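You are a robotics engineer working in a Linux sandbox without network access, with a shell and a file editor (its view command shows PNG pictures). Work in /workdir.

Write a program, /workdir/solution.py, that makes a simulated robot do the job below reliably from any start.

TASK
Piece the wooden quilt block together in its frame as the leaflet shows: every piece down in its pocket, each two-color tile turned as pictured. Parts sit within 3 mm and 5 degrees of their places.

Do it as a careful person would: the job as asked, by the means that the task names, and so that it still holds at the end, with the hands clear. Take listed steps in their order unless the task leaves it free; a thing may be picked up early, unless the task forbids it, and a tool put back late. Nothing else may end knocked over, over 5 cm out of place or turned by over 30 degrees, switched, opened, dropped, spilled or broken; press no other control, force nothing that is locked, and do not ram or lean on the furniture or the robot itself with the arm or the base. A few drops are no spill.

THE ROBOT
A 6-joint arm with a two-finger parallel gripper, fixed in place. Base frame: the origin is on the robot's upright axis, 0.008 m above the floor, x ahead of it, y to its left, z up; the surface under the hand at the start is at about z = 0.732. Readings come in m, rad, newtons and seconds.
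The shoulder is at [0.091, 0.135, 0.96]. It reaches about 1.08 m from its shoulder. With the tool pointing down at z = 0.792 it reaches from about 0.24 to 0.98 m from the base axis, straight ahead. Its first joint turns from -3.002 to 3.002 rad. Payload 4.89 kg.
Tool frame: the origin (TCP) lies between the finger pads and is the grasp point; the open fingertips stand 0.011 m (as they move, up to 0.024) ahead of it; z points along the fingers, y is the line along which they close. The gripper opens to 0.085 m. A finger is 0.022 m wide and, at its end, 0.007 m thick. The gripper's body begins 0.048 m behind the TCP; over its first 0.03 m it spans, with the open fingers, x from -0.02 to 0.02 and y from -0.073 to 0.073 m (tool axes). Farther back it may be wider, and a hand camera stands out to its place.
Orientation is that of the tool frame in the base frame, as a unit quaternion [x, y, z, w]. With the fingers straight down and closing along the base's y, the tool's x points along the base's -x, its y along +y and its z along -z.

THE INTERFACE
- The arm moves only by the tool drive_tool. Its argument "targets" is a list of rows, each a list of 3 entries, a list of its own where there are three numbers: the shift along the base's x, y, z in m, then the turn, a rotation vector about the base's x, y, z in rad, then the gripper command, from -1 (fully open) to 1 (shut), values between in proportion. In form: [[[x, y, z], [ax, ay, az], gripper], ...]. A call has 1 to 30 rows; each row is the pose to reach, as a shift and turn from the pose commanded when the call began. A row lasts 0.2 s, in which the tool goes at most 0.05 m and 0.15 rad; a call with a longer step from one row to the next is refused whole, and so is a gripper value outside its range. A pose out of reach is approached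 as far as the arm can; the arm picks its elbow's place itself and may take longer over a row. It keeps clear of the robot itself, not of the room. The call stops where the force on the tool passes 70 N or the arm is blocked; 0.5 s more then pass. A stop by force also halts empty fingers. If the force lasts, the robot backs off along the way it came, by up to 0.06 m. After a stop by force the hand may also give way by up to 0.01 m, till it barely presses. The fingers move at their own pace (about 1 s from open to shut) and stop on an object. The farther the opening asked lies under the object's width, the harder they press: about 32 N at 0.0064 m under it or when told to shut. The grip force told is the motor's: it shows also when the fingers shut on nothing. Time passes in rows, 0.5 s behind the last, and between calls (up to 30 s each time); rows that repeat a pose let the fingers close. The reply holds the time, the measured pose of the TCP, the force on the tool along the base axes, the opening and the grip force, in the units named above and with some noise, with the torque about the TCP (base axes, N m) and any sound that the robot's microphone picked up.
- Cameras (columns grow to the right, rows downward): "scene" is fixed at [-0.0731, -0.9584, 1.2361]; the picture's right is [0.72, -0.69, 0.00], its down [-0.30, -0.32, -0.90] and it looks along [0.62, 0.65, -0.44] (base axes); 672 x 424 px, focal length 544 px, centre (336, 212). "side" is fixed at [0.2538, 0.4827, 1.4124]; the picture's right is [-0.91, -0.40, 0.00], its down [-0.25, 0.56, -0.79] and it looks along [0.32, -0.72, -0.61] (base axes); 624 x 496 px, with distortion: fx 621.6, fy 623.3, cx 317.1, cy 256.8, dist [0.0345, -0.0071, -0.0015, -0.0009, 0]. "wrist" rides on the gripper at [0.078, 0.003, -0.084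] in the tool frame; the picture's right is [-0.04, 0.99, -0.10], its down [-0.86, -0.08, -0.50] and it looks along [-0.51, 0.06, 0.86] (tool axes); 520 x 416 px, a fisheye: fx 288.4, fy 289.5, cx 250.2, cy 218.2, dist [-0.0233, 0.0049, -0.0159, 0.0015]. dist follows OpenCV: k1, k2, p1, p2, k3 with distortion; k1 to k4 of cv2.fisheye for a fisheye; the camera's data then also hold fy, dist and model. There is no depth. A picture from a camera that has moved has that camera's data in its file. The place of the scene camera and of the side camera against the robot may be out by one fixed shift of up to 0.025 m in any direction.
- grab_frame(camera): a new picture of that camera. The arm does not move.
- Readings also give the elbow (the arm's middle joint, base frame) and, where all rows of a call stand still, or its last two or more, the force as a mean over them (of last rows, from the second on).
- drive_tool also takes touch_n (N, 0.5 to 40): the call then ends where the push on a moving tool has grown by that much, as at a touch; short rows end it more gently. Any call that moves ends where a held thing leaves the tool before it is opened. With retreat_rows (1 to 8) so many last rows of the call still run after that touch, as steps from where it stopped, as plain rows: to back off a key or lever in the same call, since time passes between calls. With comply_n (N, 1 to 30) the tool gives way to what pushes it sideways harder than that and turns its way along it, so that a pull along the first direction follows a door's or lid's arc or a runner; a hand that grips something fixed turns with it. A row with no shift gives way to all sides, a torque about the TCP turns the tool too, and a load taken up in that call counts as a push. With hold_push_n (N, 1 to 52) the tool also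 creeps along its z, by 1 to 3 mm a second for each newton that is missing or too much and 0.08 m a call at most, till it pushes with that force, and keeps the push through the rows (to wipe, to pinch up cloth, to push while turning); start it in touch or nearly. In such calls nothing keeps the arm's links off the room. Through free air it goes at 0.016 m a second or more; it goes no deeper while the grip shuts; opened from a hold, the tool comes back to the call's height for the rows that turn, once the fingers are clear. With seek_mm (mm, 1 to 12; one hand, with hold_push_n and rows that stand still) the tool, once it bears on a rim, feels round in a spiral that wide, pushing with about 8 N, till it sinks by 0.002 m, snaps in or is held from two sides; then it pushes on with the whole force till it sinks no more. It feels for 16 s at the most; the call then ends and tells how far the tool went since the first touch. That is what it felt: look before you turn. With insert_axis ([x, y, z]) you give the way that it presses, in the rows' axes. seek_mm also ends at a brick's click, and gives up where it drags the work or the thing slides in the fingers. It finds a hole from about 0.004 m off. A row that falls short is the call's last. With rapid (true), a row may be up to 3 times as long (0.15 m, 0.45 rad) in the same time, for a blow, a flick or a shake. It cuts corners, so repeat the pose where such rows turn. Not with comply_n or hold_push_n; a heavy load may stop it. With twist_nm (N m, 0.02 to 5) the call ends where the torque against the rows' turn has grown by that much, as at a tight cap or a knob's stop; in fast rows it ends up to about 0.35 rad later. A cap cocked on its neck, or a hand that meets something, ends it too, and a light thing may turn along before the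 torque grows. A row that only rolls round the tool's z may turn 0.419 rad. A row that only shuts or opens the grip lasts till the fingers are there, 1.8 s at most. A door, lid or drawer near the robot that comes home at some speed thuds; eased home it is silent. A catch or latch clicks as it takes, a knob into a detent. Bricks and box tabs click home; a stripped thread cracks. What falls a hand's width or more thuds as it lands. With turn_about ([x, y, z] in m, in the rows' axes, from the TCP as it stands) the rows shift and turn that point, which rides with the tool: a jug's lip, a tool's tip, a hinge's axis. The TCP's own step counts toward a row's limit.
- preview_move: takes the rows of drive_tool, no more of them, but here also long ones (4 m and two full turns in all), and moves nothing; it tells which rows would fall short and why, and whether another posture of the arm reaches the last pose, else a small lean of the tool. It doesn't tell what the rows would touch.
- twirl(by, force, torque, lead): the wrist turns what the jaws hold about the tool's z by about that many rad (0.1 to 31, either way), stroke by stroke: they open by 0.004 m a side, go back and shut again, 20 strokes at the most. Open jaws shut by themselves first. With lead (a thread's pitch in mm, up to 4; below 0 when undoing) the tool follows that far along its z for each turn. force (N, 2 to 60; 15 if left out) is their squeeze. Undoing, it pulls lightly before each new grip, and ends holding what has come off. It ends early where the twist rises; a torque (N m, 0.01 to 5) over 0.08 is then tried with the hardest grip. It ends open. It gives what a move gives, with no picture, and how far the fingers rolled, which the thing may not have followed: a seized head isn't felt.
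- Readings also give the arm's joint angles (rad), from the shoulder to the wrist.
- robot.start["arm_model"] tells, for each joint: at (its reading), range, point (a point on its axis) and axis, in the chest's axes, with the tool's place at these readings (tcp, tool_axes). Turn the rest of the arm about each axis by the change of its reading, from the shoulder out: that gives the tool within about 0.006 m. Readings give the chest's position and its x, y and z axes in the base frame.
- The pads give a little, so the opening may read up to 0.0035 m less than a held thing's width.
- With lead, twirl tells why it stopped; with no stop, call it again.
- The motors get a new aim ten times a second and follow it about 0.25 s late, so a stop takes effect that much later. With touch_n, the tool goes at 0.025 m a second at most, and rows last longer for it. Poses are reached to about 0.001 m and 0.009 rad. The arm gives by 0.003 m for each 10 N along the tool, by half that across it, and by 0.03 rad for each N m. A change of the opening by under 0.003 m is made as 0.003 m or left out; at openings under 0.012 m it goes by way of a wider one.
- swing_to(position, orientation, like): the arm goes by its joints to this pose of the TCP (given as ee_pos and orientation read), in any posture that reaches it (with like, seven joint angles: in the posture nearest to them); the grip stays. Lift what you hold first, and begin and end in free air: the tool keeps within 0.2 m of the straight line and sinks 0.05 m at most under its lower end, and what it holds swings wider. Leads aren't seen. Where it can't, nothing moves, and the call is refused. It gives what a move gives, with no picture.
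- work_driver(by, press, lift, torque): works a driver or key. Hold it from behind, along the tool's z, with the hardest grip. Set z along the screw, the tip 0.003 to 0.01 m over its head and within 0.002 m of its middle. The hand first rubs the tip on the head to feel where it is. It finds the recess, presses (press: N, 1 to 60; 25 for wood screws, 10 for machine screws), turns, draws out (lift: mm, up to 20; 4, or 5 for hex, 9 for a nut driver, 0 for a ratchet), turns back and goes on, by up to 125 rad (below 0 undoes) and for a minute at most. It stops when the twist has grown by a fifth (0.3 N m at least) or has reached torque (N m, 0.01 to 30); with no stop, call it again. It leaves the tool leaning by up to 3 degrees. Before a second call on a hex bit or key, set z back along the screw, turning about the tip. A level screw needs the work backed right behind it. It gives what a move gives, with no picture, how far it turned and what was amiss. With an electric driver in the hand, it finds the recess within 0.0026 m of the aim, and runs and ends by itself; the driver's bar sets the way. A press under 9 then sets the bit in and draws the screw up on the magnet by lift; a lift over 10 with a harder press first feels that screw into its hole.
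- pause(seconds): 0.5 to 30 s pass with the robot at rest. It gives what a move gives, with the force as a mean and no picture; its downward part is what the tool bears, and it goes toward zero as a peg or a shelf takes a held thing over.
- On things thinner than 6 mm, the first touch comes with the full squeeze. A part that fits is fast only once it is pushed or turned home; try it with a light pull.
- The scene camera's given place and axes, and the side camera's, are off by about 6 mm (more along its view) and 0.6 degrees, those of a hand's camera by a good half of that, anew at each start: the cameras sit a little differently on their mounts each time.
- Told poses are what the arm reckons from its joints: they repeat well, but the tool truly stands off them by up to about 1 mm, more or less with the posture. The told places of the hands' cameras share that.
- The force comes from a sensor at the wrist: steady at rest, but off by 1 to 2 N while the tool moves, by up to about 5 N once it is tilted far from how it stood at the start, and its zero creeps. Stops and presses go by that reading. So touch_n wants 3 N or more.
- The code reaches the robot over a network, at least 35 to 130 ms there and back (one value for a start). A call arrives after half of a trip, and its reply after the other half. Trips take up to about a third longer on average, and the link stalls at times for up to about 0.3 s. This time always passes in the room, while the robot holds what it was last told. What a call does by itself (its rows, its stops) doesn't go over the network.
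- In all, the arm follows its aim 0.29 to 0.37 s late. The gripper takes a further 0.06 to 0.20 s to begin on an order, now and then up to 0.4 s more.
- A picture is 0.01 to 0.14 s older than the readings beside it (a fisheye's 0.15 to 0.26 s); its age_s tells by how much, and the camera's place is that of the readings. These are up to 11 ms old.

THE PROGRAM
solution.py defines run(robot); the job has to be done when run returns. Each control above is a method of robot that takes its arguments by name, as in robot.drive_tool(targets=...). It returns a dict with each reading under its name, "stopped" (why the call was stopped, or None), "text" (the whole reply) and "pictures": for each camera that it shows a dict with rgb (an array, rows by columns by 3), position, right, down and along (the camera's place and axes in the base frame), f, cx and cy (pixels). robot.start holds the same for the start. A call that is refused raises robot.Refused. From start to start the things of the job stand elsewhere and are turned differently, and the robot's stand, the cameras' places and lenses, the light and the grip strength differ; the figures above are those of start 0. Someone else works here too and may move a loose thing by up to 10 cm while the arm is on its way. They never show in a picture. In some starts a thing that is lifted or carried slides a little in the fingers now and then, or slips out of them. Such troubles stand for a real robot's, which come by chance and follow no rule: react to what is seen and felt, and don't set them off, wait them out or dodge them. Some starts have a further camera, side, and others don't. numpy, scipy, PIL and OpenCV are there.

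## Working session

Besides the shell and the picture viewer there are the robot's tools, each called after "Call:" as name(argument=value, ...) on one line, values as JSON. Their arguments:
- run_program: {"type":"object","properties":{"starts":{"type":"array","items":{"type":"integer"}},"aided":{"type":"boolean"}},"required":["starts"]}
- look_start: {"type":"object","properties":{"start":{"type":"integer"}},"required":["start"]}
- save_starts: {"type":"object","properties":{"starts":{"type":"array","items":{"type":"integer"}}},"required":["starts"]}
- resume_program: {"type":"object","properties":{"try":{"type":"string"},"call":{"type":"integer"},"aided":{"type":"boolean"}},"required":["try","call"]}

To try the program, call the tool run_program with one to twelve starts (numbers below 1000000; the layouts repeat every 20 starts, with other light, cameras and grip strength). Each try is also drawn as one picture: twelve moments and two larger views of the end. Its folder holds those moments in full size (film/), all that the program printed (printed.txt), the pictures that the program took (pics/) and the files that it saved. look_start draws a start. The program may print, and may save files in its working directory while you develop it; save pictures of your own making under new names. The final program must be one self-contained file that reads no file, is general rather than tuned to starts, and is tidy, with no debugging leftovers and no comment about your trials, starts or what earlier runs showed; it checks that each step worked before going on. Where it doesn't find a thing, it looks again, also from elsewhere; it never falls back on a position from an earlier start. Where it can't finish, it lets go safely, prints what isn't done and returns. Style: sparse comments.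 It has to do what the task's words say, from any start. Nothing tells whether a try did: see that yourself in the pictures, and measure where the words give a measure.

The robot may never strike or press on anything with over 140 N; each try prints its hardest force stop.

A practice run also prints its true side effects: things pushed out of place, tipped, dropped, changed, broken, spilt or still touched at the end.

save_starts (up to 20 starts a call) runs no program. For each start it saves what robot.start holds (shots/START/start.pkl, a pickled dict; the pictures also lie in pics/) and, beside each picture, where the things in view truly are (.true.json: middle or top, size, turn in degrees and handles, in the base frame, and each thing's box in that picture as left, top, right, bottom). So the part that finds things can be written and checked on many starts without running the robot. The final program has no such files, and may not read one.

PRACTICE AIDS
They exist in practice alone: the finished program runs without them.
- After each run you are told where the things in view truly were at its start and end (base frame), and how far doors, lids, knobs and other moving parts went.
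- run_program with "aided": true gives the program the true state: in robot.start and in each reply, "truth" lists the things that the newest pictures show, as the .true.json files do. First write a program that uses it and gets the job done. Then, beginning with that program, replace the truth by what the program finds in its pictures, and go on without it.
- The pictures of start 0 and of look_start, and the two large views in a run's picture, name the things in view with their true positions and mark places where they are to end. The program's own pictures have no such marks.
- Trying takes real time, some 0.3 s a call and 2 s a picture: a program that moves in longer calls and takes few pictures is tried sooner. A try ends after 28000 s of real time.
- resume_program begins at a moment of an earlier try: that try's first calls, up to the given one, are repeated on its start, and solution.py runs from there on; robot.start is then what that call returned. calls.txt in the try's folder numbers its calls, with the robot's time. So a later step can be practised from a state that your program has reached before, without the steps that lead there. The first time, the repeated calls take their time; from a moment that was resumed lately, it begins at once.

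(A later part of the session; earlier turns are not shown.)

```bash
cd /workdir && cat src/f_job.py
```

```text
TRAVEL = 0.075
GRIP_DEPTH = 0.010
SYMMETRY = {"yellow": (0, 1, 2, 3), "orange": (0, 1, 2, 3), "blue": (0, 2), "red": (0,), "green": (0,)}
NAMES = {"yellow": "yellow tile", "red": "red tile", "green": "green tile", "blue": "strip", "orange": "corner block"}


def note(*a):
    pass


class Grasp:
    """A way to take a piece: the tool's pose, the opening to come down with, and the piece in the tool's axes."""

    def __init__(self, piece, turns, offset, spare):
        self.axes = piece.axes @ rot_z(turns * np.pi / 2) @ DOWN
        self.width = 2 * piece.half[1 - turns % 2]
        self.opening = self.width + 2 * spare
        self.position = piece.world([offset, 0, piece.half[2] - GRIP_DEPTH * piece.scale + tip_reach(self.width)])
        self.held = in_hand(piece, self.position, self.axes)

    def back(self, distance):
        return self.position - distance * self.axes[:, 2], self.axes


def in_hand(piece, position, axes):
    return piece.posed((piece.centre - position) @ axes, axes.T @ piece.axes)


def in_room(held, position, axes):
    return held.posed(position + axes @ held.centre, axes @ held.axes)


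def pose_for(held, centre, axes):
    """The tool's pose that brings the held piece to this one."""
    tool = axes @ held.axes.T
    return centre - tool @ held.centre, tool


class Job:
    def __init__(self, robot):
        self.robot = robot
        self.arm = Arm(robot)
        self.frame = self.leaflet = self.held = self.bounds = None
        self.plan, self.order = {}, []
        self.filled, self.loose, self.failures = set(), [], []

    # Getting to know the scene

    def locate_frame(self):
        height = max(self.arm.position[2], BENCH_Z + 0.27)
        fixed = [name for name in self.robot.start["pictures"] if name != "wrist"]
        guesses = sorted((find_frame(View(self.robot.start["pictures"][name])) for name in fixed), key=lambda g: -g[0])
        spots = [frame.centre[:2] - (0.1, 0) for score, frame in guesses if score > 0.7]
        for x, y in spots + [(0.42, y) for y in (0.0, -0.3, 0.25)]:
            self.arm.move((np.array([np.clip(x, 0.36, 0.56), np.clip(y, -0.4, 0.3), height]), DOWN))
            view = self.arm.look()
            score, frame = find_frame(view)
            frame, share = fit_frame(view, find_frame(view, frame)[1], (0.02, 0.02, 1e-4, 0.1, 0.1), (5, 3, 2))
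            note('frame', score, share, frame.pose)
            if score > 1.2 and share > 0.6:
                self.frame = frame
                return view
        raise Trouble("the frame is not to be seen")

    def look_from(self, offset, yaw=0.0, lean=(0.0, 0.0, 0.0)):
        self.travel(self.frame.beside(offset), self.frame.axes @ pointing(yaw, lean))
        return self.arm.look()

    def calibrate_camera(self, overview):
        views = [overview, self.look_from((-0.04, 0, 0.13))]
        self.frame = calibrate(views, self.frame)[0]
        views += [self.look_from((-0.01, 0, 0.09), 1.4), self.look_from((0, -0.04, 0.09), 0, (0.42, 0, 0)),
                  self.look_from((0, 0, 0.055)), self.look_from((0, 0.04, 0.09), 0, (-0.42, 0, 0)),
                  self.look_from((-0.01, 0, 0.09), -1.4)]
        self.frame, self.arm.mount, shares = calibrate(views, self.frame)
        note('calibrated', self.frame.pose, self.arm.mount, np.array(shares))
        if np.median(shares) < 0.6:
            raise Trouble("the hand camera's views of the frame do not agree")
        return views

    def read_leaflet(self, views):
        """Reads the pattern until two pictures agree, then the sheet's place and the order of the steps."""
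        readings = []
        for offset in ((-0.01, -0.02, 0.2), (0.02, -0.12, 0.15), (-0.01, -0.1, 0.22), (-0.01, 0.06, 0.22),
                       (0.01, -0.17, 0.17), (0.0, 0.12, 0.16)):
            view = self.look_from(offset, 0, (0, -0.7, 0))
            views.append(view)
            if not readings:
                self.arm.gain = white_gain(view)
                for earlier in views:
                    earlier.rgb = earlier.rgb * self.arm.gain
            pixels = find_plan(view, self.frame)
            tiles = pixels and read_tiles(view, pixels)
            readings.append(tiles)
            note('leaflet', tiles and ''.join(a[0] + str(b) for a, b in tiles.values()))
            if tiles and readings.count(tiles) > 1:
                sheet, agreement = locate_leaflet([views[2]] + views[6:], view, pixels, self.frame)
                self.order = read_order(views[7:], sheet) if agreement > 0.6 else None
                note('sheet', (sheet.centre - self.frame.centre) @ self.frame.axes, agreement, self.order)
                if self.order:
                    break
        else:
            raise Trouble("the leaflet cannot be read")
        self.leaflet = Box(sheet.world((0.03, *SHEET_MIDDLE)), sheet.axes, (0.03, *SHEET_HALF))
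        for (i, j), (_, half) in POCKETS.items():
            plain = "yellow" if i == j == 0 else "orange" if i * j else "blue"
            self.plan[i, j] = tiles.get((i, j), (plain, int(half[1] > half[0])))

    def seats(self):
        return [self.frame.seat(key) for key in self.filled]

    def missing(self, kind):
        return [key for key in self.plan if self.plan[key][0] == kind and key not in self.filled]

    def unaccounted(self, kind):
        return len(self.missing(kind)) - sum(p.kind == kind and p.quality > 0.72 for p in self.loose)

    def observe(self, view):
        """Brings the list of loose pieces up to date with this view. Returns those that it shows."""
        shown, kept = [], []
        for piece in self.loose:
            others = [p for p in self.loose if p is not piece] + self.seats() + [self.leaflet]
            steep = unit(view.eye - piece.centre)[2] > 0.68
            if not steep or view.sees(piece.world(piece.top_points() * piece.half * [1.4, 1.4, 1]), others).mean() < 0.9:
                kept.append(piece)
                continue
            again = fit_piece([view], piece, (0.01, 0.01, 0.003, 0.03, 0.03, 0.1), (5, 3, 2), others)
            if again.quality > 0.88:
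                shown.append(again)
        kinds = [k for k in HUES if len(self.missing(k)) > sum(p.kind == k and p.quality > 0.8 for p in shown + kept)]
        found = find_pieces(view, self.frame, kinds, shown + self.seats(), [self.leaflet])
        for piece in found:
            twin = next((p for p in kept if p.kind == piece.kind and p.distance(piece.centre) < 0.006), None)
            if twin is None or piece.quality > twin.quality:
                kept = [p for p in kept if p is not twin]
                shown.append(piece)
        self.loose = [p for kind in HUES for p in sorted((p for p in shown + kept if p.kind == kind),
                                                        key=lambda p: -p.quality)[:len(self.missing(kind))]]
        return [p for p in shown if p in self.loose]

    def survey(self, kinds):
        """Looks over the bench, from more and more places, until all pieces of these kinds are found."""
        spots = [(-0.05, -0.24, 0.18), (-0.05, 0.0, 0.2), (-0.05, 0.22, 0.18), (-0.07, 0.36, 0.18), (0.04, 0.32, 0.17),
                 (-0.13, 0.2, 0.17), (-0.13, -0.1, 0.17), (-0.09, -0.34, 0.18), (0.03, -0.33, 0.17), (0.02, -0.17, 0.14),
                 (0.0, 0.0, 0.13), (0.02, 0.17, 0.14)]
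        for offset in spots:
            try:
                self.observe(self.look_from(offset, -self.frame.yaw))
            except Trouble as e:
                note('survey', e)
                continue
            note('survey', offset, {k: self.unaccounted(k) for k in kinds})
            if all(self.unaccounted(kind) <= 0 for kind in kinds):
                break
        note('loose', ' '.join('%s%.2f' % (p.kind[0], p.quality) for p in self.loose))
        if self.bounds is None:
            ways = np.array([np.cross(self.leaflet.axes[:, 1], UP), self.leaflet.axes[:, 1], -self.leaflet.axes[:, 1]])
            corners = np.concatenate([box.corners() for box in self.loose + [self.frame.box()]])
            self.bounds = ways, (corners @ ways.T).max(0)

    def track_frame(self, view, others=(), near=None):
        """Measures the frame anew in this view, and searches for it if it has been moved."""
        scene = dict(filled=self.filled, others=list(others) + self.loose)
        frame, share = fit_frame(view, self.frame, (0.003, 0.003, 0.0005, 0.02, 1e-5), (6, 3, 2), **scene)
        if share < 0.55:
            raise Trouble("the frame is not where it was")
        note('  frame', 1000 * (frame.pose - self.frame.pose)[:4], share)
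        self.frame = frame

    def refind_frame(self):
        for offset in ((-0.05, 0, 0.2), (-0.09, 0.1, 0.22), (-0.09, -0.1, 0.22)):
            view = self.look_from(offset, -self.frame.yaw)
            for search in (False, True):
                guess = self.frame
                if search:
                    rough = find_frame(view)[1]
                    rough = find_frame(view, Frame([*rough.centre[:2], guess.top, rough.yaw, guess.scale]))[1]
                    yaw = guess.yaw + wrap(rough.yaw - guess.yaw, np.pi / 2)
                    guess = Frame([*rough.centre[:2], guess.top, yaw, guess.scale])
                frame, share = fit_frame(view, guess, (0.01, 0.01, 1e-4, 0.05, 1e-5), (6, 4, 3, 2), filled=self.filled)
                note('refind', search, share, frame.pose)
                if share > 0.6:
                    self.frame = frame
                    return view
        raise Trouble("the frame is not to be seen")

    # Planning

    def leaflet_room(self, points, poses):
        return min(self.leaflet.distance(position + points @ axes.T).min() for position, axes in poses)

    def travel(self, position, axes):
        """Goes to a pose above the work, keeping off the leaflet."""
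        start, end = self.arm.pose, (position, axes)
        if self.leaflet is None:
            return self.arm.move(end)
        points = np.concatenate([*self.arm.hand_points(self.arm.gap)] + ([surface_points(self.held)] if self.held else []))
        wanted = min(0.02, self.leaflet_room(points, [start, end]) - 0.001)
        ahead = np.cross(self.leaflet.axes[:, 1], UP)
        foot = (self.leaflet.corners() @ ahead).min()
        routes = [[end]] + [[(p - ahead * max(p @ ahead - foot + room, 0), a) for p, a in (start, end)] + [end]
                            for room in (0.08, 0.11, 0.15)]
        for route in routes:
            poses = [pose for a, b in zip([start] + route, route) for pose in between(a, b, 0.01)]
            if self.leaflet_room(points, poses) >= wanted:
                break
        return self.arm.move(*route)

    def rise(self):
        height = self.frame.top + TRAVEL - self.arm.position[2]
        if height > 0.002:
            back = -self.arm.axes[:, 2]
            self.arm.move((self.arm.position + back * height / back[2], self.arm.axes))

    def placement(self, held, keys):
        """The best way to put the held piece into one of these pockets: (cost, key, quarter turns, lean)."""
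        _, body = self.arm.hand_points(2 * np.abs(held.axes[1]) @ held.half + 0.006)
        options = []
        for key, extra in itertools.product(keys, SYMMETRY[held.kind]):
            turns, seat = self.plan[key][1] + extra, self.frame.seat(key)
            for lean in np.radians((0, 2, 4, 6, 8, 10, 12)):
                pose = pose_for(held, seat.centre, self.frame.axes @ rot([0, -lean, 0]) @ rot_z(turns * np.pi / 2))
                if not wrist_allows(*pose):
                    break
                if self.leaflet_room(body, [pose]) > 0.003:
                    options.append((4 * lean + 0.1 * abs(yaw_and_lean(pose[1])[0]) - 0.02 * key[0], key, turns, lean))
                    break
        return min(options, default=None)

    def open_pockets(self, kind, piece=None):
        return [key for key in self.missing(kind) if not self.lying_on(key, piece)]

    def lying_on(self, key, but=None):
        return [p for p in self.loose if p is not but and p.centre[2] > self.frame.top - 0.005
                and self.frame.seat(key).distance(surface_points(p)).min() < 0.011]

    def grasps(self, piece):
        """Ways to take the piece, the cheapest first, as (cost, grasp)."""
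        near = [box for box in self.loose + self.seats() if box is not piece and box.distance(piece.centre) < 0.13]
        near.append(self.frame.box())
        pockets = self.open_pockets(piece.kind, piece)
        strip = piece.kind == "blue"
        ways, limits = self.bounds
        limits = np.maximum(limits, (piece.corners() @ ways.T).max(0))
        offsets = (0, -0.012, 0.012, -0.025, 0.025, -0.04, 0.04) if strip else (0,)
        options = []
        for turns, offset in itertools.product((0, 2) if strip else range(4), offsets):
            best = None
            for spare in (0.007, 0.005, 0.0035, 0.0025, 0.0017):
                grasp = Grasp(piece, turns, offset, spare)
                tips, body = self.arm.hand_points(grasp.opening)
                points = grasp.position + np.concatenate([tips, body]) @ grasp.axes.T
                room = min(spare, min(box.distance(points).min() for box in near))
                if best is None or room > best[0]:
                    best = room, grasp, points
                if room >= spare:
                    break
            room, grasp, points = best
            if not wrist_allows(grasp.position, grasp.axes):
                continue
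            placement = self.placement(grasp.held, pockets)
            overhang = ((points @ ways.T).max(0) - limits).max()
            grasp.risk = (1.5 * ramp(room, 0.004, 0.001) + 1000 * max(0.001 - room, 0) + 12 * abs(offset)
                          + 500 * max(0.008 - self.leaflet.distance(points).min(), 0) + 50 * max(overhang - 0.025, 0))
            failed = sum(np.linalg.norm(p - grasp.position) < 0.01 and a[:, 1] @ grasp.axes[:, 1] > 0.9
                         for p, a in self.failures)
            grasp.room = room
            options.append((grasp.risk + 1.5 * failed + 0.1 * yaw_and_lean(grasp.axes)[0] ** 2
                            + (placement[0] if placement else 2.0), grasp))
        return sorted(options, key=lambda option: option[0])

    def choose(self, kind):
        """The next piece to take: whatever lies on the frame, else the one with the fewest easy grasps."""
        strays = [p for key in self.missing(kind) for p in self.lying_on(key)]
        if strays:
            return max(strays, key=lambda p: p.centre[2])
        if self.unaccounted(kind) >= len(self.missing(kind)):
            self.survey([kind])

        def rank(piece):
            options = self.grasps(piece)
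            if not options:
                return np.inf
            return 3 * (piece.quality <= 0.72) + max(options[0][0], 0.6) + 0.1 * sum(g.risk < 0.3 for _, g in options)
        piece = min((p for p in self.loose if p.kind == kind), key=rank, default=None)
        if piece is None:
            raise Trouble(f"no {NAMES[kind]} is to be seen")
        return piece

    # Handling

    def best_grasp(self, piece):
        options = self.grasps(piece)
        if not options:
            raise Trouble(f"the {NAMES[piece.kind]} cannot be taken")
        return options[0][1]

    def pick(self, piece):
        arm = self.arm
        grasp = self.best_grasp(piece)
        yaw = yaw_and_lean(grasp.axes)[0]
        arm.grip = -0.7
        self.travel(np.append(piece.centre[:2], max(self.frame.top, piece.centre[2]) + TRAVEL + 0.01), pointing(yaw))
        first = arm.look()
        shown = [p for p in self.observe(first) if p.kind == piece.kind]
        again = min(shown, key=lambda p: np.linalg.norm(p.centre - piece.centre), default=None)
        note('pick', piece.kind, piece.centre, piece.quality, again and 1000 * (again.centre - piece.centre), again and again.quality)
        if again is None or np.linalg.norm(again.centre - piece.centre) > 0.02:
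            self.loose = [p for p in self.loose if p is not piece]
            raise Trouble(f"the {NAMES[piece.kind]} is not where it was")
        piece, grasp = again, self.best_grasp(again)
        arm.grip = float(1 - 2 * grasp.opening / MAX_GAP)
        self.travel(*grasp.back(0.06))
        self.failures.append((grasp.position, grasp.axes))
        if arm.feel(*grasp.back(0.028), 6):
            raise Trouble("the hand met something above the piece")
        others = [p for p in self.loose if p is not piece] + self.seats()
        exact = fit_piece([first, arm.look()], piece, (0.005, 0.005, 0.005, 0.04, 0.04, 0.1), (7, 5, 3, 2, 2), others)
        note('  exact', 1000 * (exact.centre - piece.centre), 'z', 1000 * (exact.centre[2] + exact.half[2] - self.frame.top), 'tilt', np.degrees(exact.tilt()), exact.quality, 'yaw', np.degrees(yaw_and_lean(grasp.axes)[0]), 'risk', grasp.risk, 'room', grasp.room * 1000)
        if exact.quality < 0.5:
            raise Trouble(f"the {NAMES[piece.kind]} looks different from close by")
        self.loose[self.loose.index(piece)] = exact
        grasp = min((g for _, g in self.grasps(exact)), default=grasp,
                    key=lambda g: np.linalg.norm(g.position - grasp.position) + np.linalg.norm(g.axes - grasp.axes))
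        if arm.feel(*grasp.back(0.016), 6) or arm.feel(*grasp.back(0), 5, 0.003):
            raise Trouble("the fingers met something beside the piece")
        arm.set_gap(0)
        note('  gap', 1000 * arm.gap, 1000 * grasp.width, 'off', 1000 * (arm.position - grasp.position), arm.force)
        if not -0.005 < arm.gap - grasp.width < 0.003:
            arm.set_gap(grasp.opening)
            raise Trouble(f"the fingers did not close on the {NAMES[piece.kind]}")
        self.failures.pop()
        self.loose.remove(exact)
        self.held = in_hand(exact, *arm.pose)
        self.held.centre[1] = 0
        self.rise()

    def holding(self):
        return self.held is not None and self.arm.gap > 2 * self.held.half.min() - 0.006

    def track_held(self, view, others=()):
        """Measures how the piece sits in the fingers now; it can slide or swing, but only between the pads."""
        across = np.abs(self.held.axes[1]) > 0.7
        spread = np.concatenate([np.where(across, 0.0005, 0.004), np.where(across, 0.05, 0.005)])
        best = fit_piece([view], in_room(self.held, *self.arm.pose), spread, (6, 4, 3, 2, 2), others)
        for x, z, swing in itertools.product((0, -0.006, 0.006, -0.012, 0.012), (0, 0.006), (0, -0.15, 0.15, -0.35, 0.35)):
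            if best.quality > 0.8:
                break
            pads = tip_reach(self.arm.gap) * UP - 0.005 * UP
            turn = rot([0, swing, 0])
            guess = self.held.posed(pads + turn @ (self.held.centre + (x, 0, z) - pads), turn @ self.held.axes)
            fit = fit_piece([view], in_room(guess, *self.arm.pose), spread, (9, 6, 4, 3, 2, 2), others)
            best = fit if fit.quality > best.quality + 0.03 else best
        held = in_hand(best, *self.arm.pose)
        note('  held', 1000 * (held.centre - self.held.centre), np.degrees(rotvec(held.axes @ self.held.axes.T)), best.quality)
        if best.quality < 0.45:
            raise Trouble(f"the {NAMES[best.kind]} cannot be made out in the fingers")
        self.held = held
        return best

    def measure(self):
        """Frame and held piece from one picture, so that the camera's own errors cancel between them."""
        view = self.arm.look()
        piece = self.track_held(view, self.seats())
        self.track_frame(view, [Box(piece.centre, piece.axes, piece.half + 0.001)])
        return piece

    def place(self, key, turns, lean):
        arm = self.arm
        depth = POCKET_DEPTH * self.frame.scale

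        def pose_at(height, shift=(0, 0, 0)):
            axes = self.frame.axes @ rot([0, -lean, 0]) @ rot_z(turns * np.pi / 2)
            sole = self.frame.world(np.append(POCKETS[key][0], 0)) + shift + UP * height
            sole += UP * np.sin(lean) * self.frame.seat(key).half[0]
            return pose_for(self.held, sole + axes[:, 2] * self.held.half[2], axes)

        note('place', key, turns, np.degrees(lean), np.degrees(yaw_and_lean(pose_at(0)[1])[0]))
        self.travel(*pose_at(0.035))
        self.measure()
        nudges = [(0, 0), (0, 0), (1, 0), (-1, 0), (0, 1), (0, -1), (2, 0), (-2, 0), (1, 1), (-1, -1), (1, -1), (-1, 1)]
        arm.move(pose_at(0.02))
        for nudge in nudges:
            shift = 0.0006 * arm.axes[:, :2] @ nudge
            for _ in range(4):
                arm.feel(*pose_at(0.003, shift), 5)
                self.measure()
                miss = in_room(self.held, *pose_at(0.003, shift)).corners() - in_room(self.held, *arm.pose).corners()
                note('  miss', 1000 * miss.mean(0), 1000 * np.abs(miss).max(0))
                if np.abs(miss[:, :2]).max() < 0.0004 and np.abs(miss[:, 2]).max() < 0.0015:
                    break
            goal = pose_at(-depth, shift)
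            stop = arm.feel(goal[0] - 0.0012 * UP, goal[1], 4, 0.0012)
            short = arm.position[2] - goal[0][2]
            note('  insert', nudge, stop, 1000 * (arm.position - goal[0]), arm.force)
            if short < 0.002:
                piece = self.track_held(arm.look(), self.seats() + [self.frame.box()])
                high = piece.world(np.c_[SQUARE, -np.ones(4)] * piece.half)[:, 2].max() - self.frame.top
                note('  high', 1000 * high)
                if high < -0.002:
                    return self.release()
            arm.move((arm.position + UP * max(depth + 0.003 - short, 0.002), arm.axes))
        raise Trouble(f"the {NAMES[self.held.kind]} does not go into its pocket")

    def release(self):
        piece = in_room(self.held, *self.arm.pose)
        self.arm.set_gap(2 * np.abs(self.held.axes[1]) @ self.held.half + 0.006)
        self.held = None
        self.rise()
        return piece

    def seated(self, view, key):
        """Whether the view shows the right piece down in this pocket and turned right; None if it is hidden."""
        kind, turns = self.plan[key]
        wanted = Piece(kind, self.frame.seat(key).centre, self.frame.axes @ rot_z(turns * np.pi / 2), self.frame.scale)
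        others = [self.frame.seat(k) for k in self.filled if k != key] + [self.frame.box()]
        if view.sees(wanted.world(wanted.top_points() * wanted.half), others).mean() < 0.8:
            return None
        piece = fit_piece([view], wanted, (0.001, 0.001, 0.003, 0.03, 0.03, 0.03), (5, 3, 2), others)
        off = np.abs(piece.corners() - wanted.corners()).max()
        note('  seated', key, 1000 * (piece.centre - wanted.centre), np.degrees(rotvec(piece.axes @ wanted.axes.T)), 1000 * off, piece.quality)
        return piece.quality > 0.6 and off < 0.003

    def set_aside(self):
        """Puts the held piece down on a free spot beside the frame."""
        frame, held = self.frame, self.held
        spots = [frame.beside((x, side * y, 0)) for x in (-0.08, -0.04, 0, 0.04) for side in (-1, 1)
                 for y in np.arange(0.17, 0.31, 0.02)]
        level = rot_z(frame.yaw) @ DOWN @ np.round(held.axes)
        outline = surface_points(held.posed(-UP * held.half[2], level))

        def room(spot):
            return min(0.04, *(box.distance(spot + outline).min() for box in self.loose + [frame.box(), self.leaflet]))
        spot = max(spots, key=lambda s: room(s) - 0.02 * np.linalg.norm(s - self.arm.position))
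        position, axes = pose_for(held, spot - UP * held.half[2], level)
        note('set aside', spot, room(spot))
        self.rise()
        self.travel(position + UP * 0.065, axes)
        if not self.arm.feel(position + UP * 0.006, axes, 4):
            self.arm.feel(position - UP * 0.012, axes, 4, 0.0015)
        self.loose.append(self.release())

    def step(self, kind):
        if self.held is None:
            self.pick(self.choose(kind))
        placement = self.placement(self.held, self.open_pockets(kind)) if self.held.kind == kind else None
        if placement is None:
            return self.set_aside()
        key = placement[1]
        self.place(*placement[1:])
        self.arm.grip = -0.7
        centre = self.frame.seat(key).centre
        self.travel(np.append(centre[:2], self.frame.top + TRAVEL + 0.01), self.arm.axes) if False else None
        view = self.arm.look()
        self.track_frame(view, [self.frame.seat(key)])
        if not self.seated(view, key):
            raise Trouble(f"the {NAMES[kind]} does not sit right")
        self.filled.add(key)

    def inspect(self):
        """Checks every pocket from above and notes which ones hold the right piece, properly seated."""
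        verdicts = {key: [] for key in self.plan}
        for offset in ((-0.04, 0, 0.12), (0.04, -0.04, 0.12), (0.04, 0.04, 0.12)):
            view = self.look_from(offset)
            self.track_frame(view)
            for key in self.plan:
                verdicts[key].append(self.seated(view, key))
        self.filled = {key for key, votes in verdicts.items() if votes.count(True) >= max(votes.count(False), 1)}
        self.loose = [p for p in self.loose if all(seat.distance(p.centre) > 0 for seat in self.seats())]

    def recover(self):
        """Gets clear after a step went wrong, and finds out how things lie now."""
        self.arm.follow([self.arm.pose] * 4)
        lost = self.held is not None and not self.holding()
        if lost:
            self.held = None
        self.rise()
        if self.held is None:
            self.arm.grip = -1.0
            self.travel(self.arm.position * [1, 1, 0] + (-0.03, 0, self.frame.top + 0.16), DOWN)
            self.observe(self.arm.look())
        self.refind_frame()
        if self.held is None:
            self.inspect()
            if any(self.unaccounted(kind) > 0 for kind in HUES):
                self.survey(HUES)

    def assemble(self):
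        self.read_leaflet(self.calibrate_camera(self.locate_frame()))
        self.survey(HUES)
        setbacks = 0
        for _ in range(5 * len(POCKETS)):
            kind = next((kind for kind in self.order if self.missing(kind)), None)
            try:
                if kind is None:
                    self.inspect()
                    if len(self.filled) == len(POCKETS):
                        return
                else:
                    self.step(kind)
                    setbacks = 0
            except Trouble as trouble:
                print(f"Trying again: {trouble}")
                note('TROUBLE', trouble)
                setbacks += 1
                if setbacks > 6:
                    raise
                self.recover()
                if self.held is not None and setbacks % 2 == 0:
                    self.set_aside()
        raise Trouble("too many attempts")


def run(robot):
    job = Job(robot)
    try:
        job.assemble()
        print("The quilt block is complete.")
    except (Trouble, robot.Refused) as trouble:
        print(f"Not done: {trouble}")
```

```bash
cd /workdir && cat src/d_leaflet.py src/z_dev.py dev.py
```

```text
# The leaflet is an A3 sheet; places on it are (left, up) from the middle of its "from above" picture.
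SHEET_MIDDLE = (0.15, 0.085)
SHEET_HALF = (0.21, 0.149)
STEP_ICONS = [(0.166, 0.192), (0.065, 0.192), (-0.035, 0.192), (0.266, 0.060), (0.166, 0.061)]


def white_gain(view):
    """Channel gains that turn the leaflet's paper into a neutral WHITE."""
    _, saturation, value = hsv(view.rgb)
    pale = saturation < 0.4
    paper = view.rgb[pale & (value >= np.percentile(value[pale], 80))]
    return np.float32(WHITE / np.median(paper, 0))


def sheet_axes(yaw, lean):
    """Axes of a sheet that leans back from the robot: into it, to its left, and up it."""
    return rot_z(yaw) @ rot([0.0, lean, 0.0])


def find_plan(view, frame):
    """Finds the leaflet's picture of the whole block, the one farthest to the right.

    Returns a function that gives the pixels of points on that picture, in the frame's own measures.
    """
    step, radius = 0.0015, 52
    sheet = Box(frame.beside([0.14, 0, -0.02]), sheet_axes(frame.yaw, 0.35), np.zeros(3))
    up, left = np.meshgrid(np.arange(-0.08, 0.3, step), np.arange(-0.33, 0.33, step), indexing="ij")
    points = sheet.world(np.stack([0 * up, left, up], -1))
    flat = view.colour_at(points) * view.sees(points)[..., None]
    maps = {kind: np.float32(ramp(chroma_map(flat, kind), 15, 35) * ramp(hsv(flat)[1], 0.45, 0.6))
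            for kind in ("blue", "yellow", "orange")}
    keys = {"yellow": [(0, 0)], "blue": [(2, 0), (-2, 0), (0, 2), (0, -2)],
            "orange": list(itertools.product((-2, 2), repeat=2))}
    offsets = np.stack(np.mgrid[-radius:radius + 1, -radius:radius + 1], -1) * step
    hits = []
    for size, stretch, turn in itertools.product(np.geomspace(0.22, 0.52, 18), (0.88, 1, 1.14), (-0.1, -0.05, 0, 0.05, 0.1)):
        warp = rot_z(turn)[:2, :2] * [size, size * stretch]
        local = offsets @ np.linalg.inv(warp).T
        score = 0
        for kind, weight in (("blue", 0.7), ("yellow", 0.3)):
            on = np.any([(np.abs(local - POCKETS[k][0]) < POCKETS[k][1]).all(-1) for k in keys[kind]], 0)
            off = ~on & (np.abs(local).max(-1) < 1.15 * FRAME_HALF)
            score = score + weight * cv2.matchTemplate(maps[kind], np.float32(on / on.sum() - off / off.sum()), cv2.TM_CCORR)
        at = np.unravel_index(np.argmax(score), score.shape)
        hits.append((score[at], np.add(at, radius), warp))
    top = max(hit[0] for hit in hits)
    if top < 0.45:
        return None
    right = min(hit[1][1] for hit in hits if hit[0] > 0.75 * top)
    _, at, warp = max((hit for hit in hits if abs(hit[1][1] - right) < 15), key=lambda hit: hit[0])
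    cells = np.stack(np.mgrid[:up.shape[0], :up.shape[1]], -1)
    local = step * (cells - at) @ np.linalg.inv(warp).T
    model, seen = [], []
    for kind in keys:
        for middle, half in (POCKETS[k] for k in keys[kind]):
            weight = chroma_map(flat, kind) * (np.abs(local - middle) < half + 0.015).all(-1)
            patch = weight > max(0.55 * weight.max() if kind == "orange" else 0, 15)
            if patch.any():
                model.append(middle)
                seen.append([left[patch].mean(), up[patch].mean()])
    homography = cv2.findHomography(np.array(model), np.array(seen), cv2.RANSAC, 0.002)[0] if len(model) > 6 else None
    if homography is None:
        return None

    def pixels(spots):
        on_sheet = cv2.perspectiveTransform(np.array(spots, float)[None], homography)[0]
        return view.project(sheet.world(np.insert(on_sheet, 0, 0, axis=1)))
    return pixels


def read_tiles(view, pixels):
    """Colour of each two-colour tile and the quarter turns to its coloured corner; None if unclear."""
    tiles = {}
    spots = np.array([(x, y) for x in np.linspace(-0.7, 0.7, 8) for y in np.linspace(-0.7, 0.7, 8)])
    for key in itertools.product((-1, 0, 1), repeat=2):
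        if key == (0, 0):
            continue
        rgb = view.sample(pixels(POCKETS[key][0] + spots * TILE / 2))
        fits = [np.corrcoef(np.clip(spots @ corner, -0.3, 0.3), -rgb.min(-1))[0, 1] for corner in SQUARE]
        turns = int(np.argmax(fits))
        if not fits[turns] > 0.7:
            return None
        red, green, _ = rgb[spots @ SQUARE[turns] > 0.3].mean(0)
        tiles[key] = ("red" if red > green else "green", turns)
    return tiles if sum(kind == "red" for kind, _ in tiles.values()) == 4 else None


def locate_leaflet(views, anchor_view, pixels, frame):
    """The plane through the plan picture on which the views agree best, and how well they agree."""
    ray = anchor_view.rays(pixels([[0, 0]]))[0]
    spots = np.array([(0, y, z) for y in np.arange(-0.04, 0.25, 0.003) for z in np.arange(-0.035, 0.13, 0.004)])
    greys = [cv2.GaussianBlur(view.rgb.min(-1), (0, 0), 1.5) for view in views]

    def sheet(x):
        return Box(anchor_view.eye + x[0] * ray, sheet_axes(x[1], x[2]), np.zeros(3))

    def agreement(x):
        points = sheet(x).world(spots)
        shades = [view.sample(view.project(points), grey) for view, grey in zip(views, greys)]
        return sum(both.sum() * np.corrcoef(shades[i][both], shades[j][both])[0, 1] for i, j, both in pairs)

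    reach = (frame.beside([0.16, 0, 0]) - anchor_view.eye) @ frame.axes[:, 0] / (ray @ frame.axes[:, 0])
    best = np.array([reach, frame.yaw, 0.35])
    seen = [view.sees(sheet(best).world(spots), margin=0.006) for view in views]
    pairs = [(i, j, seen[i] & seen[j]) for i, j in itertools.combinations(range(len(views)), 2)
             if (seen[i] & seen[j]).sum() > 100]
    steps, counts = np.array([0.006, 0.04, 0.08]), (12, 6, 1)
    for _ in range(4):
        best = max((best + steps * k for k in itertools.product(*(range(-n, n + 1) for n in counts))), key=agreement)
        steps, counts = steps / 2, (2, 2, 2)
    return sheet(best), agreement(best) / max(sum(both.sum() for _, _, both in pairs), 1)


def read_order(views, sheet):
    """The kinds of pieces in the order of the leaflet's steps; None if an icon is unclear."""
    patch = np.array([(0, y, z) for y in np.linspace(-0.013, 0.013, 18) for z in np.linspace(-0.011, 0.011, 18)])
    votes = []
    for icon in STEP_ICONS:
        points = sheet.world(patch + (0, *icon))
        rgb = np.concatenate([view.colour_at(points)[view.sees(points)] for view in views] + [np.zeros((1, 3))])
        amount = {kind: np.maximum(chroma_map(rgb, kind) - 12, 0).sum() for kind in HUES}
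        votes.append({kind: amount[kind] / (sum(amount.values()) + 50) for kind in HUES})
    order = max(itertools.permutations(HUES), key=lambda kinds: sum(v[k] for v, k in zip(votes, kinds)))
    return list(order) if sum(v[k] > 0.5 for v, k in zip(votes, order)) >= 4 else None




import pickle, time, traceback
np.set_printoptions(precision=3, suppress=True, linewidth=200)
_LOG = []
_CALLS = []
_T = [0, 0]
def note(*a):
    f = lambda x: '%.2f' % x if isinstance(x, (float, np.floating)) else np.array2string(x, precision=2 if np.abs(x).max() > 1.5 else 3) if isinstance(x, np.ndarray) else str(x)
    with open('notes.txt', 'a') as fh:
        fh.write('%4.0f c%d v%d ' % (_T[0], _T[1], len(_LOG) - 1) + ' '.join(map(f, a)) + '\n')
_run = run
_JOB = []
_init = Job.__init__
def _init2(self, robot):
    _JOB.append(self); _init(self, robot)
Job.__init__ = _init2
class _Spy:
    def __init__(self, r):
        self.r = r; self.start = r.start; self.Refused = r.Refused; self.last = r.start
    def drive_tool(self, **k):
        o = self.r.drive_tool(**k); self.last = o; _T[0] = o['clock']; _T[1] += 1
        _CALLS.append((_T[1], k, {a: b for a, b in o.items() if a not in ('pictures', 'truth')}))
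        extra = [l for l in o['text'].split('\n') if 'sound' in l or 'heard' in l or 'thud' in l]
        if o['stopped'] or extra: note('    stop:', o['stopped'], extra, o['force'])
        return o
    def grab_frame(self, camera):
        o = self.r.grab_frame(camera=camera); _T[1] += 1
        j = _JOB[-1]; d = lambda p: p and (p.kind, p.centre, p.axes, p.scale, p.quality)
        _LOG.append(dict(pic=o['pictures'][camera], truth=o.get('truth'), hand=(*j.arm.pose, j.arm.gap), mount=j.arm.mount, gain=j.arm.gain,
                         frame=j.frame and j.frame.pose, held=d(j.held), loose=[d(p) for p in j.loose], filled=set(j.filled), plan=dict(j.plan),
                         leaflet=j.leaflet and (j.leaflet.centre, j.leaflet.axes, j.leaflet.half)))
        return o
def run(robot):
    t = time.time()
    try:
        _run(_Spy(robot))
    except Exception:
        note('CRASH', traceback.format_exc()); raise
    finally:
        note('END', len(_JOB[-1].filled), 'real', time.time() - t, 'cpu', time.process_time())
        pickle.dump((_LOG, _CALLS), open('log.pkl', 'wb'))
import glob,pickle,time,sys
src=''.join(open(f).read() for f in sorted(glob.glob('/workdir/src/[a-y]_*.py')))
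open('/tmp/core.py','w').write(src)
sys.path.insert(0,'/tmp')
import core
from core import *
np.set_printoptions(precision=4,suppress=True,linewidth=170)
def load(path):
    L=pickle.load(open(path+'/log.pkl','rb'))
    out=[]
    for tag,r,g in L:
        out.append((tag,View(g['pictures']['wrist'],hand=(np.array(r['ee_pos']),Rotation.from_quat(r['orientation']).as_matrix(),r['finger_gap']))))
    return L,out
def save(name,ims,cols=3):
    ims=[np.clip(i,0,255).astype(np.uint8) for i in ims]
    while len(ims)%cols: ims.append(ims[0]*0)
    cv2.imwrite(name,np.vstack([np.hstack(ims[i:i+cols]) for i in range(0,len(ims),cols)])[...,::-1])
def draw(v,boxes,k=1.0,gain=1.2,labels=True):
    im=cv2.resize(np.clip(v.rgb*gain,0,255),None,fx=k,fy=k,interpolation=cv2.INTER_CUBIC).clip(0,255).astype(np.uint8)
    for p in boxes:
        for i,j in itertools.combinations(range(8),2):
            if np.abs(CORNERS[i]-CORNERS[j]).sum()==2:
                L=v.project(p.world((CORNERS[i]+np.linspace(0,1,9)[:,None]*(CORNERS[j]-CORNERS[i]))*p.half))
                cv2.polylines(im,[np.int32(((L+.5)*k-.5)*16)],False,(255,0,255) if CORNERS[i][2]+CORNERS[j][2]==2 else (0,200,200),1,cv2.LINE_AA,4)
        if hasattr(p,'quality') and labels:
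            c=v.project(p.world(p.half*[.6,.6,1]))*k; cv2.putText(im,'%s%.2f'%(p.kind[0],p.quality),tuple(np.int32(c)),0,.4,(255,255,255))
    return im
```

```bash
cd /workdir && sed -n 1,110p runs/005_start1/notes.txt | cut -c1-170
```

```text
   4 c2 v0 frame 2.26 0.88 [ 0.585 -0.17   0.761 -0.058  0.947]
  23 c14 v6 calibrated [ 0.587 -0.167  0.759 -0.051  0.967] [-0.     0.001 -0.007 -0.004  0.008 -0.004] [0.895 1.    0.991 0.995 1.    0.995 1.   ]
  28 c16 v7 leaflet g0r3g3r0r2g1r1g2
  32 c18 v8 leaflet g0r3g3r0r2g1r1g2
  32 c18 v8 sheet [ 0.156 -0.151  0.041] 0.99 None
  37 c20 v9 leaflet g0r3g3r0r2g1r1g2
  37 c20 v9 sheet [ 0.156 -0.152  0.04 ] 0.99 ['yellow', 'red', 'green', 'blue', 'orange']
  44 c22 v10 survey (-0.05, -0.24, 0.18) {'red': 4, 'green': 4, 'yellow': 1, 'blue': np.int64(1), 'orange': np.int64(1)}
  48 c24 v11 survey (-0.05, 0.0, 0.2) {'red': np.int64(1), 'green': np.int64(3), 'yellow': np.int64(0), 'blue': np.int64(0), 'orange': np.int64(0)}
  52 c26 v12 survey (-0.05, 0.22, 0.18) {'red': np.int64(0), 'green': np.int64(1), 'yellow': np.int64(0), 'blue': np.int64(0), 'orange': np.int64(0)}
  54 c28 v13 survey (-0.07, 0.36, 0.18) {'red': np.int64(0), 'green': np.int64(0), 'yellow': np.int64(0), 'blue': np.int64(0), 'orange': np.int64(0)}
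  54 c28 v13 loose r1.00 r1.00 r1.00 r0.88 g1.00 g1.00 g0.96 g0.82 y1.00 b1.00 b1.00 b0.99 b0.92 o1.00 o1.00 o1.00 o0.83
  57 c30 v14 pick yellow [ 0.583 -0.     0.75 ] 1.00 [ 0.152  0.596 -1.329] 1.00
  62 c33 v15   exact [ 0.014 -0.108  0.065] z -0.62 tilt 0.90 1.00 yaw 31.91 risk 0.00 room 7.00
  68 c36 v15   gap 42.40 42.57 off [0.023 0.359 0.274] [-0.4  0.3  3.8]
  70 c37 v15 place (0, 0) 0 0.00 -3.31
  72 c39 v16   held [-0.692 -0.151 -0.149] [ 0.01  2.67 -0.03] 0.94
  72 c39 v16   frame [0.136 0.159 0.517 1.096] 0.98
  75 c42 v17   held [ 0.057  0.089 -0.057] [-0.075  0.086  0.063] 0.98
  75 c42 v17   frame [-0.235  0.053  0.04  -0.581] 1.00
  75 c42 v17   miss [-0.168  0.105  0.524] [0.354 0.243 0.787]
  78 c43 v17   insert (0, 0) False [ 0.461 -0.191 -0.807] [0.2 0.  1. ]
  78 c44 v18   held [-0.021  0.114 -0.003] [-0.04   0.101 -0.071] 1.00
  78 c44 v18   high -6.47
  81 c47 v19   frame [-0.075 -0.054  0.05  -0.405] 1.00
  81 c47 v19   seated (0, 0) [-0.881  0.31  -0.797] [ 0.342  0.323 -0.24 ] 1.04 1.00
  84 c49 v20 pick red [0.56  0.213 0.749] 1.00 [ 0.407 -0.021  0.123] 0.98
  89 c52 v21   exact [ 0.174  0.294 -0.768] z -2.05 tilt 1.61 0.95 yaw 50.57 risk 0.00 room 7.00
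  95 c55 v21   gap 42.40 42.57 off [ 0.101  0.58  -0.399] [-0.1  0.   0.5]
  96 c56 v21 place (1, 0) 1 0.00 -2.79
  99 c58 v22   held [-0.515  0.158 -0.54 ] [-0.08  2.47  0.13] 0.82
  99 c58 v22   frame [ 0.046  0.005 -0.243  0.114] 1.00
 103 c61 v23   held [ 0.268  0.041 -0.565] [-0.022  0.234  0.017] 0.86
 103 c61 v23   frame [ 0.063 -0.162 -0.029  0.13 ] 0.98
 103 c61 v23   miss [ 0.012 -1.084  0.344] [0.125 1.174 0.614]
 104 c63 v24   held [ 0.228 -0.327 -0.186] [-0.023  0.028 -0.139] 0.82
 104 c63 v24   frame [-0.258 -0.029  0.076  0.264] 0.99
 104 c63 v24   miss [ 0.425  0.441 -0.658] [0.688 0.673 0.767]
 106 c65 v25   held [ 0.398 -0.112 -0.027] [-0.022  0.413 -0.121] 0.95
 106 c65 v25   frame [ 0.068 -0.139 -0.137 -0.372] 0.98
 106 c65 v25   miss [0.457 0.52  0.192] [0.519 0.597 0.254]
 107 c67 v26   held [ 0.213  0.013 -0.6  ] [ 0.011  0.191 -0.174] 0.95
 107 c67 v26   frame [-0.263 -0.082  0.331  0.432] 0.99
 107 c67 v26   miss [-0.225 -0.146  0.235] [0.329 0.224 0.37 ]
 110 c68 v26   insert (0, 0) False [ 0.115  0.209 -0.53 ] [ 0.1 -0.2  1.8]
 110 c69 v27   held [ 0.236 -0.122  0.223] [-0.11 -1.8   0.08] 1.00
 110 c69 v27   high -5.96
 114 c72 v28   frame [ 0.211  0.116 -0.207 -0.795] 0.99
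 114 c72 v28   seated (1, 0) [-0.791  0.052 -0.671] [ 0.161  0.09  -0.186] 0.88 1.00
 116 c74 v29 pick red [0.699 0.082 0.747] 1.00 [-3.4   1.01  2.82] 0.98
 121 c77 v30   exact [ 0.039  0.126 -0.04 ] z -0.48 tilt 0.29 0.98 yaw 29.49 risk 0.00 room 7.00
 127 c80 v30   gap 42.40 42.57 off [0.619 0.09  0.333] [-0.1 -0.2  0.3]
 128 c81 v30 place (0, -1) 0 0.00 -2.56
 131 c83 v31   held [-0.802 -0.457  0.644] [-0.105  1.499  0.004] 0.88
 131 c83 v31   frame [0.2  0.14 1.07 2.02] 0.99
 134 c86 v32   held [ 0.2    0.136 -0.218] [ 0.011  0.209 -0.045] 0.88
 134 c86 v32   frame [-0.095  0.164 -0.744 -0.247] 0.99
 134 c86 v32   miss [-0.307 -0.05  -0.488] [0.48  0.184 0.617]
 136 c88 v33   held [ 0.263 -0.08  -0.055] [-0.002  0.18  -0.068] 0.88
 136 c88 v33   frame [-0.184 -0.032  0.051 -0.566] 0.98
 136 c88 v33   miss [-0.227 -0.127 -0.192] [0.295 0.253 0.346]
 139 c89 v33   insert (0, 0) False [ 0.143 -0.016 -1.406] [ 0.5 -0.2  0.4]
 139 c90 v34   held [ 0.007  0.143 -0.137] [ 0.08 -2.17 -0.13] 1.00
 139 c90 v34   high -6.20
 142 c93 v35   frame [-0.006 -0.01  -0.263 -0.396] 0.97
 142 c93 v35   seated (0, -1) [-0.981 -0.044 -0.706] [-0.184  0.51   0.129] 1.11 1.00
 145 c95 v36 pick red [0.627 0.066 0.751] 1.00 [ 0.179  0.336 -1.155] 0.95
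 149 c98 v37   exact [ 0.282 -0.037 -0.543] z -0.90 tilt 1.26 0.90 yaw -11.36 risk 0.00 room 7.00
 155 c101 v37   gap 42.80 42.57 off [ 0.072 -0.103  0.235] [ 0.2 -0.1  0.8]
 157 c102 v37 place (0, 1) 2 0.00 -2.63
 159 c104 v38   held [ 0.116 -0.014 -0.535] [ 0.22  1.96 -0.36] 0.95
 159 c104 v38   frame [ 0.38  -0.368 -0.242  0.134] 0.99
 162 c107 v39   held [-0.329 -0.144 -0.046] [ 0.076  0.337 -0.096] 0.89
 162 c107 v39   frame [ 0.085  0.075  0.125 -1.007] 1.00
 162 c107 v39   miss [-0.475  0.425 -0.038] [0.5   0.458 0.089]
 164 c109 v40   held [ 0.054 -0.016  0.051] [ 0.036 -0.071 -0.027] 0.89
 164 c109 v40   frame [-0.032  0.059 -0.008  0.226] 1.00
 164 c109 v40   miss [-0.568  0.496 -0.092] [0.608 0.527 0.155]
 165 c111 v41   held [ 0.505  0.096 -0.197] [ 0.028  0.028 -0.016] 0.89
 165 c111 v41   frame [-0.161  0.115  0.046  0.097] 0.99
 165 c111 v41   miss [ 0.073 -0.309 -0.021] [0.113 0.34  0.063]
 168 c112 v41     stop: stopped in row 11: the force on the tool changed by as much as was asked; the commanded pose now lies on the row's line, as far along as the tool 
 168 c112 v41   insert (0, 0) True [-0.204 -0.101 -0.275] [ 0.1 -0.8  1.1]
 168 c113 v42   held [-0.398  0.15   0.428] [0.006 0.07  0.015] 0.87
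 168 c113 v42   high -6.47
 171 c116 v43   frame [ 0.156 -0.2   -0.393  0.35 ] 0.99
 171 c116 v43   seated (0, 1) [-0.837  0.069 -0.393] [-0.182  0.04  -0.187] 0.92 1.00
 174 c118 v44 pick red [ 0.421 -0.139  0.747] 1.00 [0.51 3.59 1.39] 1.00
 178 c121 v45   exact [ 0.104 -0.047  0.171] z -1.56 tilt 0.86 1.00 yaw 58.29 risk 0.00 room 7.00
 185 c124 v45   gap 42.80 42.57 off [ 0.184 -0.013  0.573] [-0.3 -0.5  0.8]
 186 c125 v45 place (-1, 0) 3 0.00 -92.82
 193 c128 v46   held [-0.092 -0.155 -1.023] [-0.206 -0.092  0.061] 0.87
 193 c128 v46   frame [0.151 0.445 0.452 0.08 ] 0.95
 196 c131 v47   held [ 0.002 -0.08  -0.289] [-0.19  -1.027  0.069] 0.98
 196 c131 v47   frame [ 0.027 -0.035  0.053 -0.672] 0.82
 196 c131 v47   miss [-0.085 -0.127 -0.964] [0.18 0.42 1.5 ]
 198 c133 v48   held [0.198 0.059 0.16 ] [-0.16   0.129 -0.031] 0.97
 198 c133 v48   frame [-0.12   0.132 -0.28   0.427] 0.88
 198 c133 v48   miss [0.256 0.253 0.01 ] [0.408 0.402 0.17 ]
 199 c135 v49   held [-0.009  0.112 -0.17 ] [-0.127  0.103 -0.036] 0.97
 199 c135 v49   frame [ 0.067 -0.029  0.112 -0.4  ] 0.88
 199 c135 v49   miss [0.278 0.194 0.055] [0.399 0.28  0.3  ]
 201 c136 v49     stop: stopped in row 7: the force on the tool changed by as much as was asked; the commanded pose now lies on the row's line, as far along as the tool g
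 201 c136 v49   insert (0, 0) True [0.56 0.03 3.75] [-0.3 -0.3  0.7]
 204 c139 v50   held [-0.081 -0.412  0.273] [-0.154 -0.152  0.033] 0.97
 204 c139 v50   frame [-0.195  0.075 -0.06  -0.505] 0.89
 204 c139 v50   miss [-0.354  0.051  0.058] [0.503 0.201 0.111]
 205 c141 v51   held [-0.045 -0.11  -0.15 ] [-0.104  0.163 -0.064] 0.97
 205 c141 v51   frame [-0.067 -0.163 -0.091  0.368] 0.89
 205 c141 v51   miss [ 0.584 -0.098  0.017] [0.659 0.203 0.114]
```

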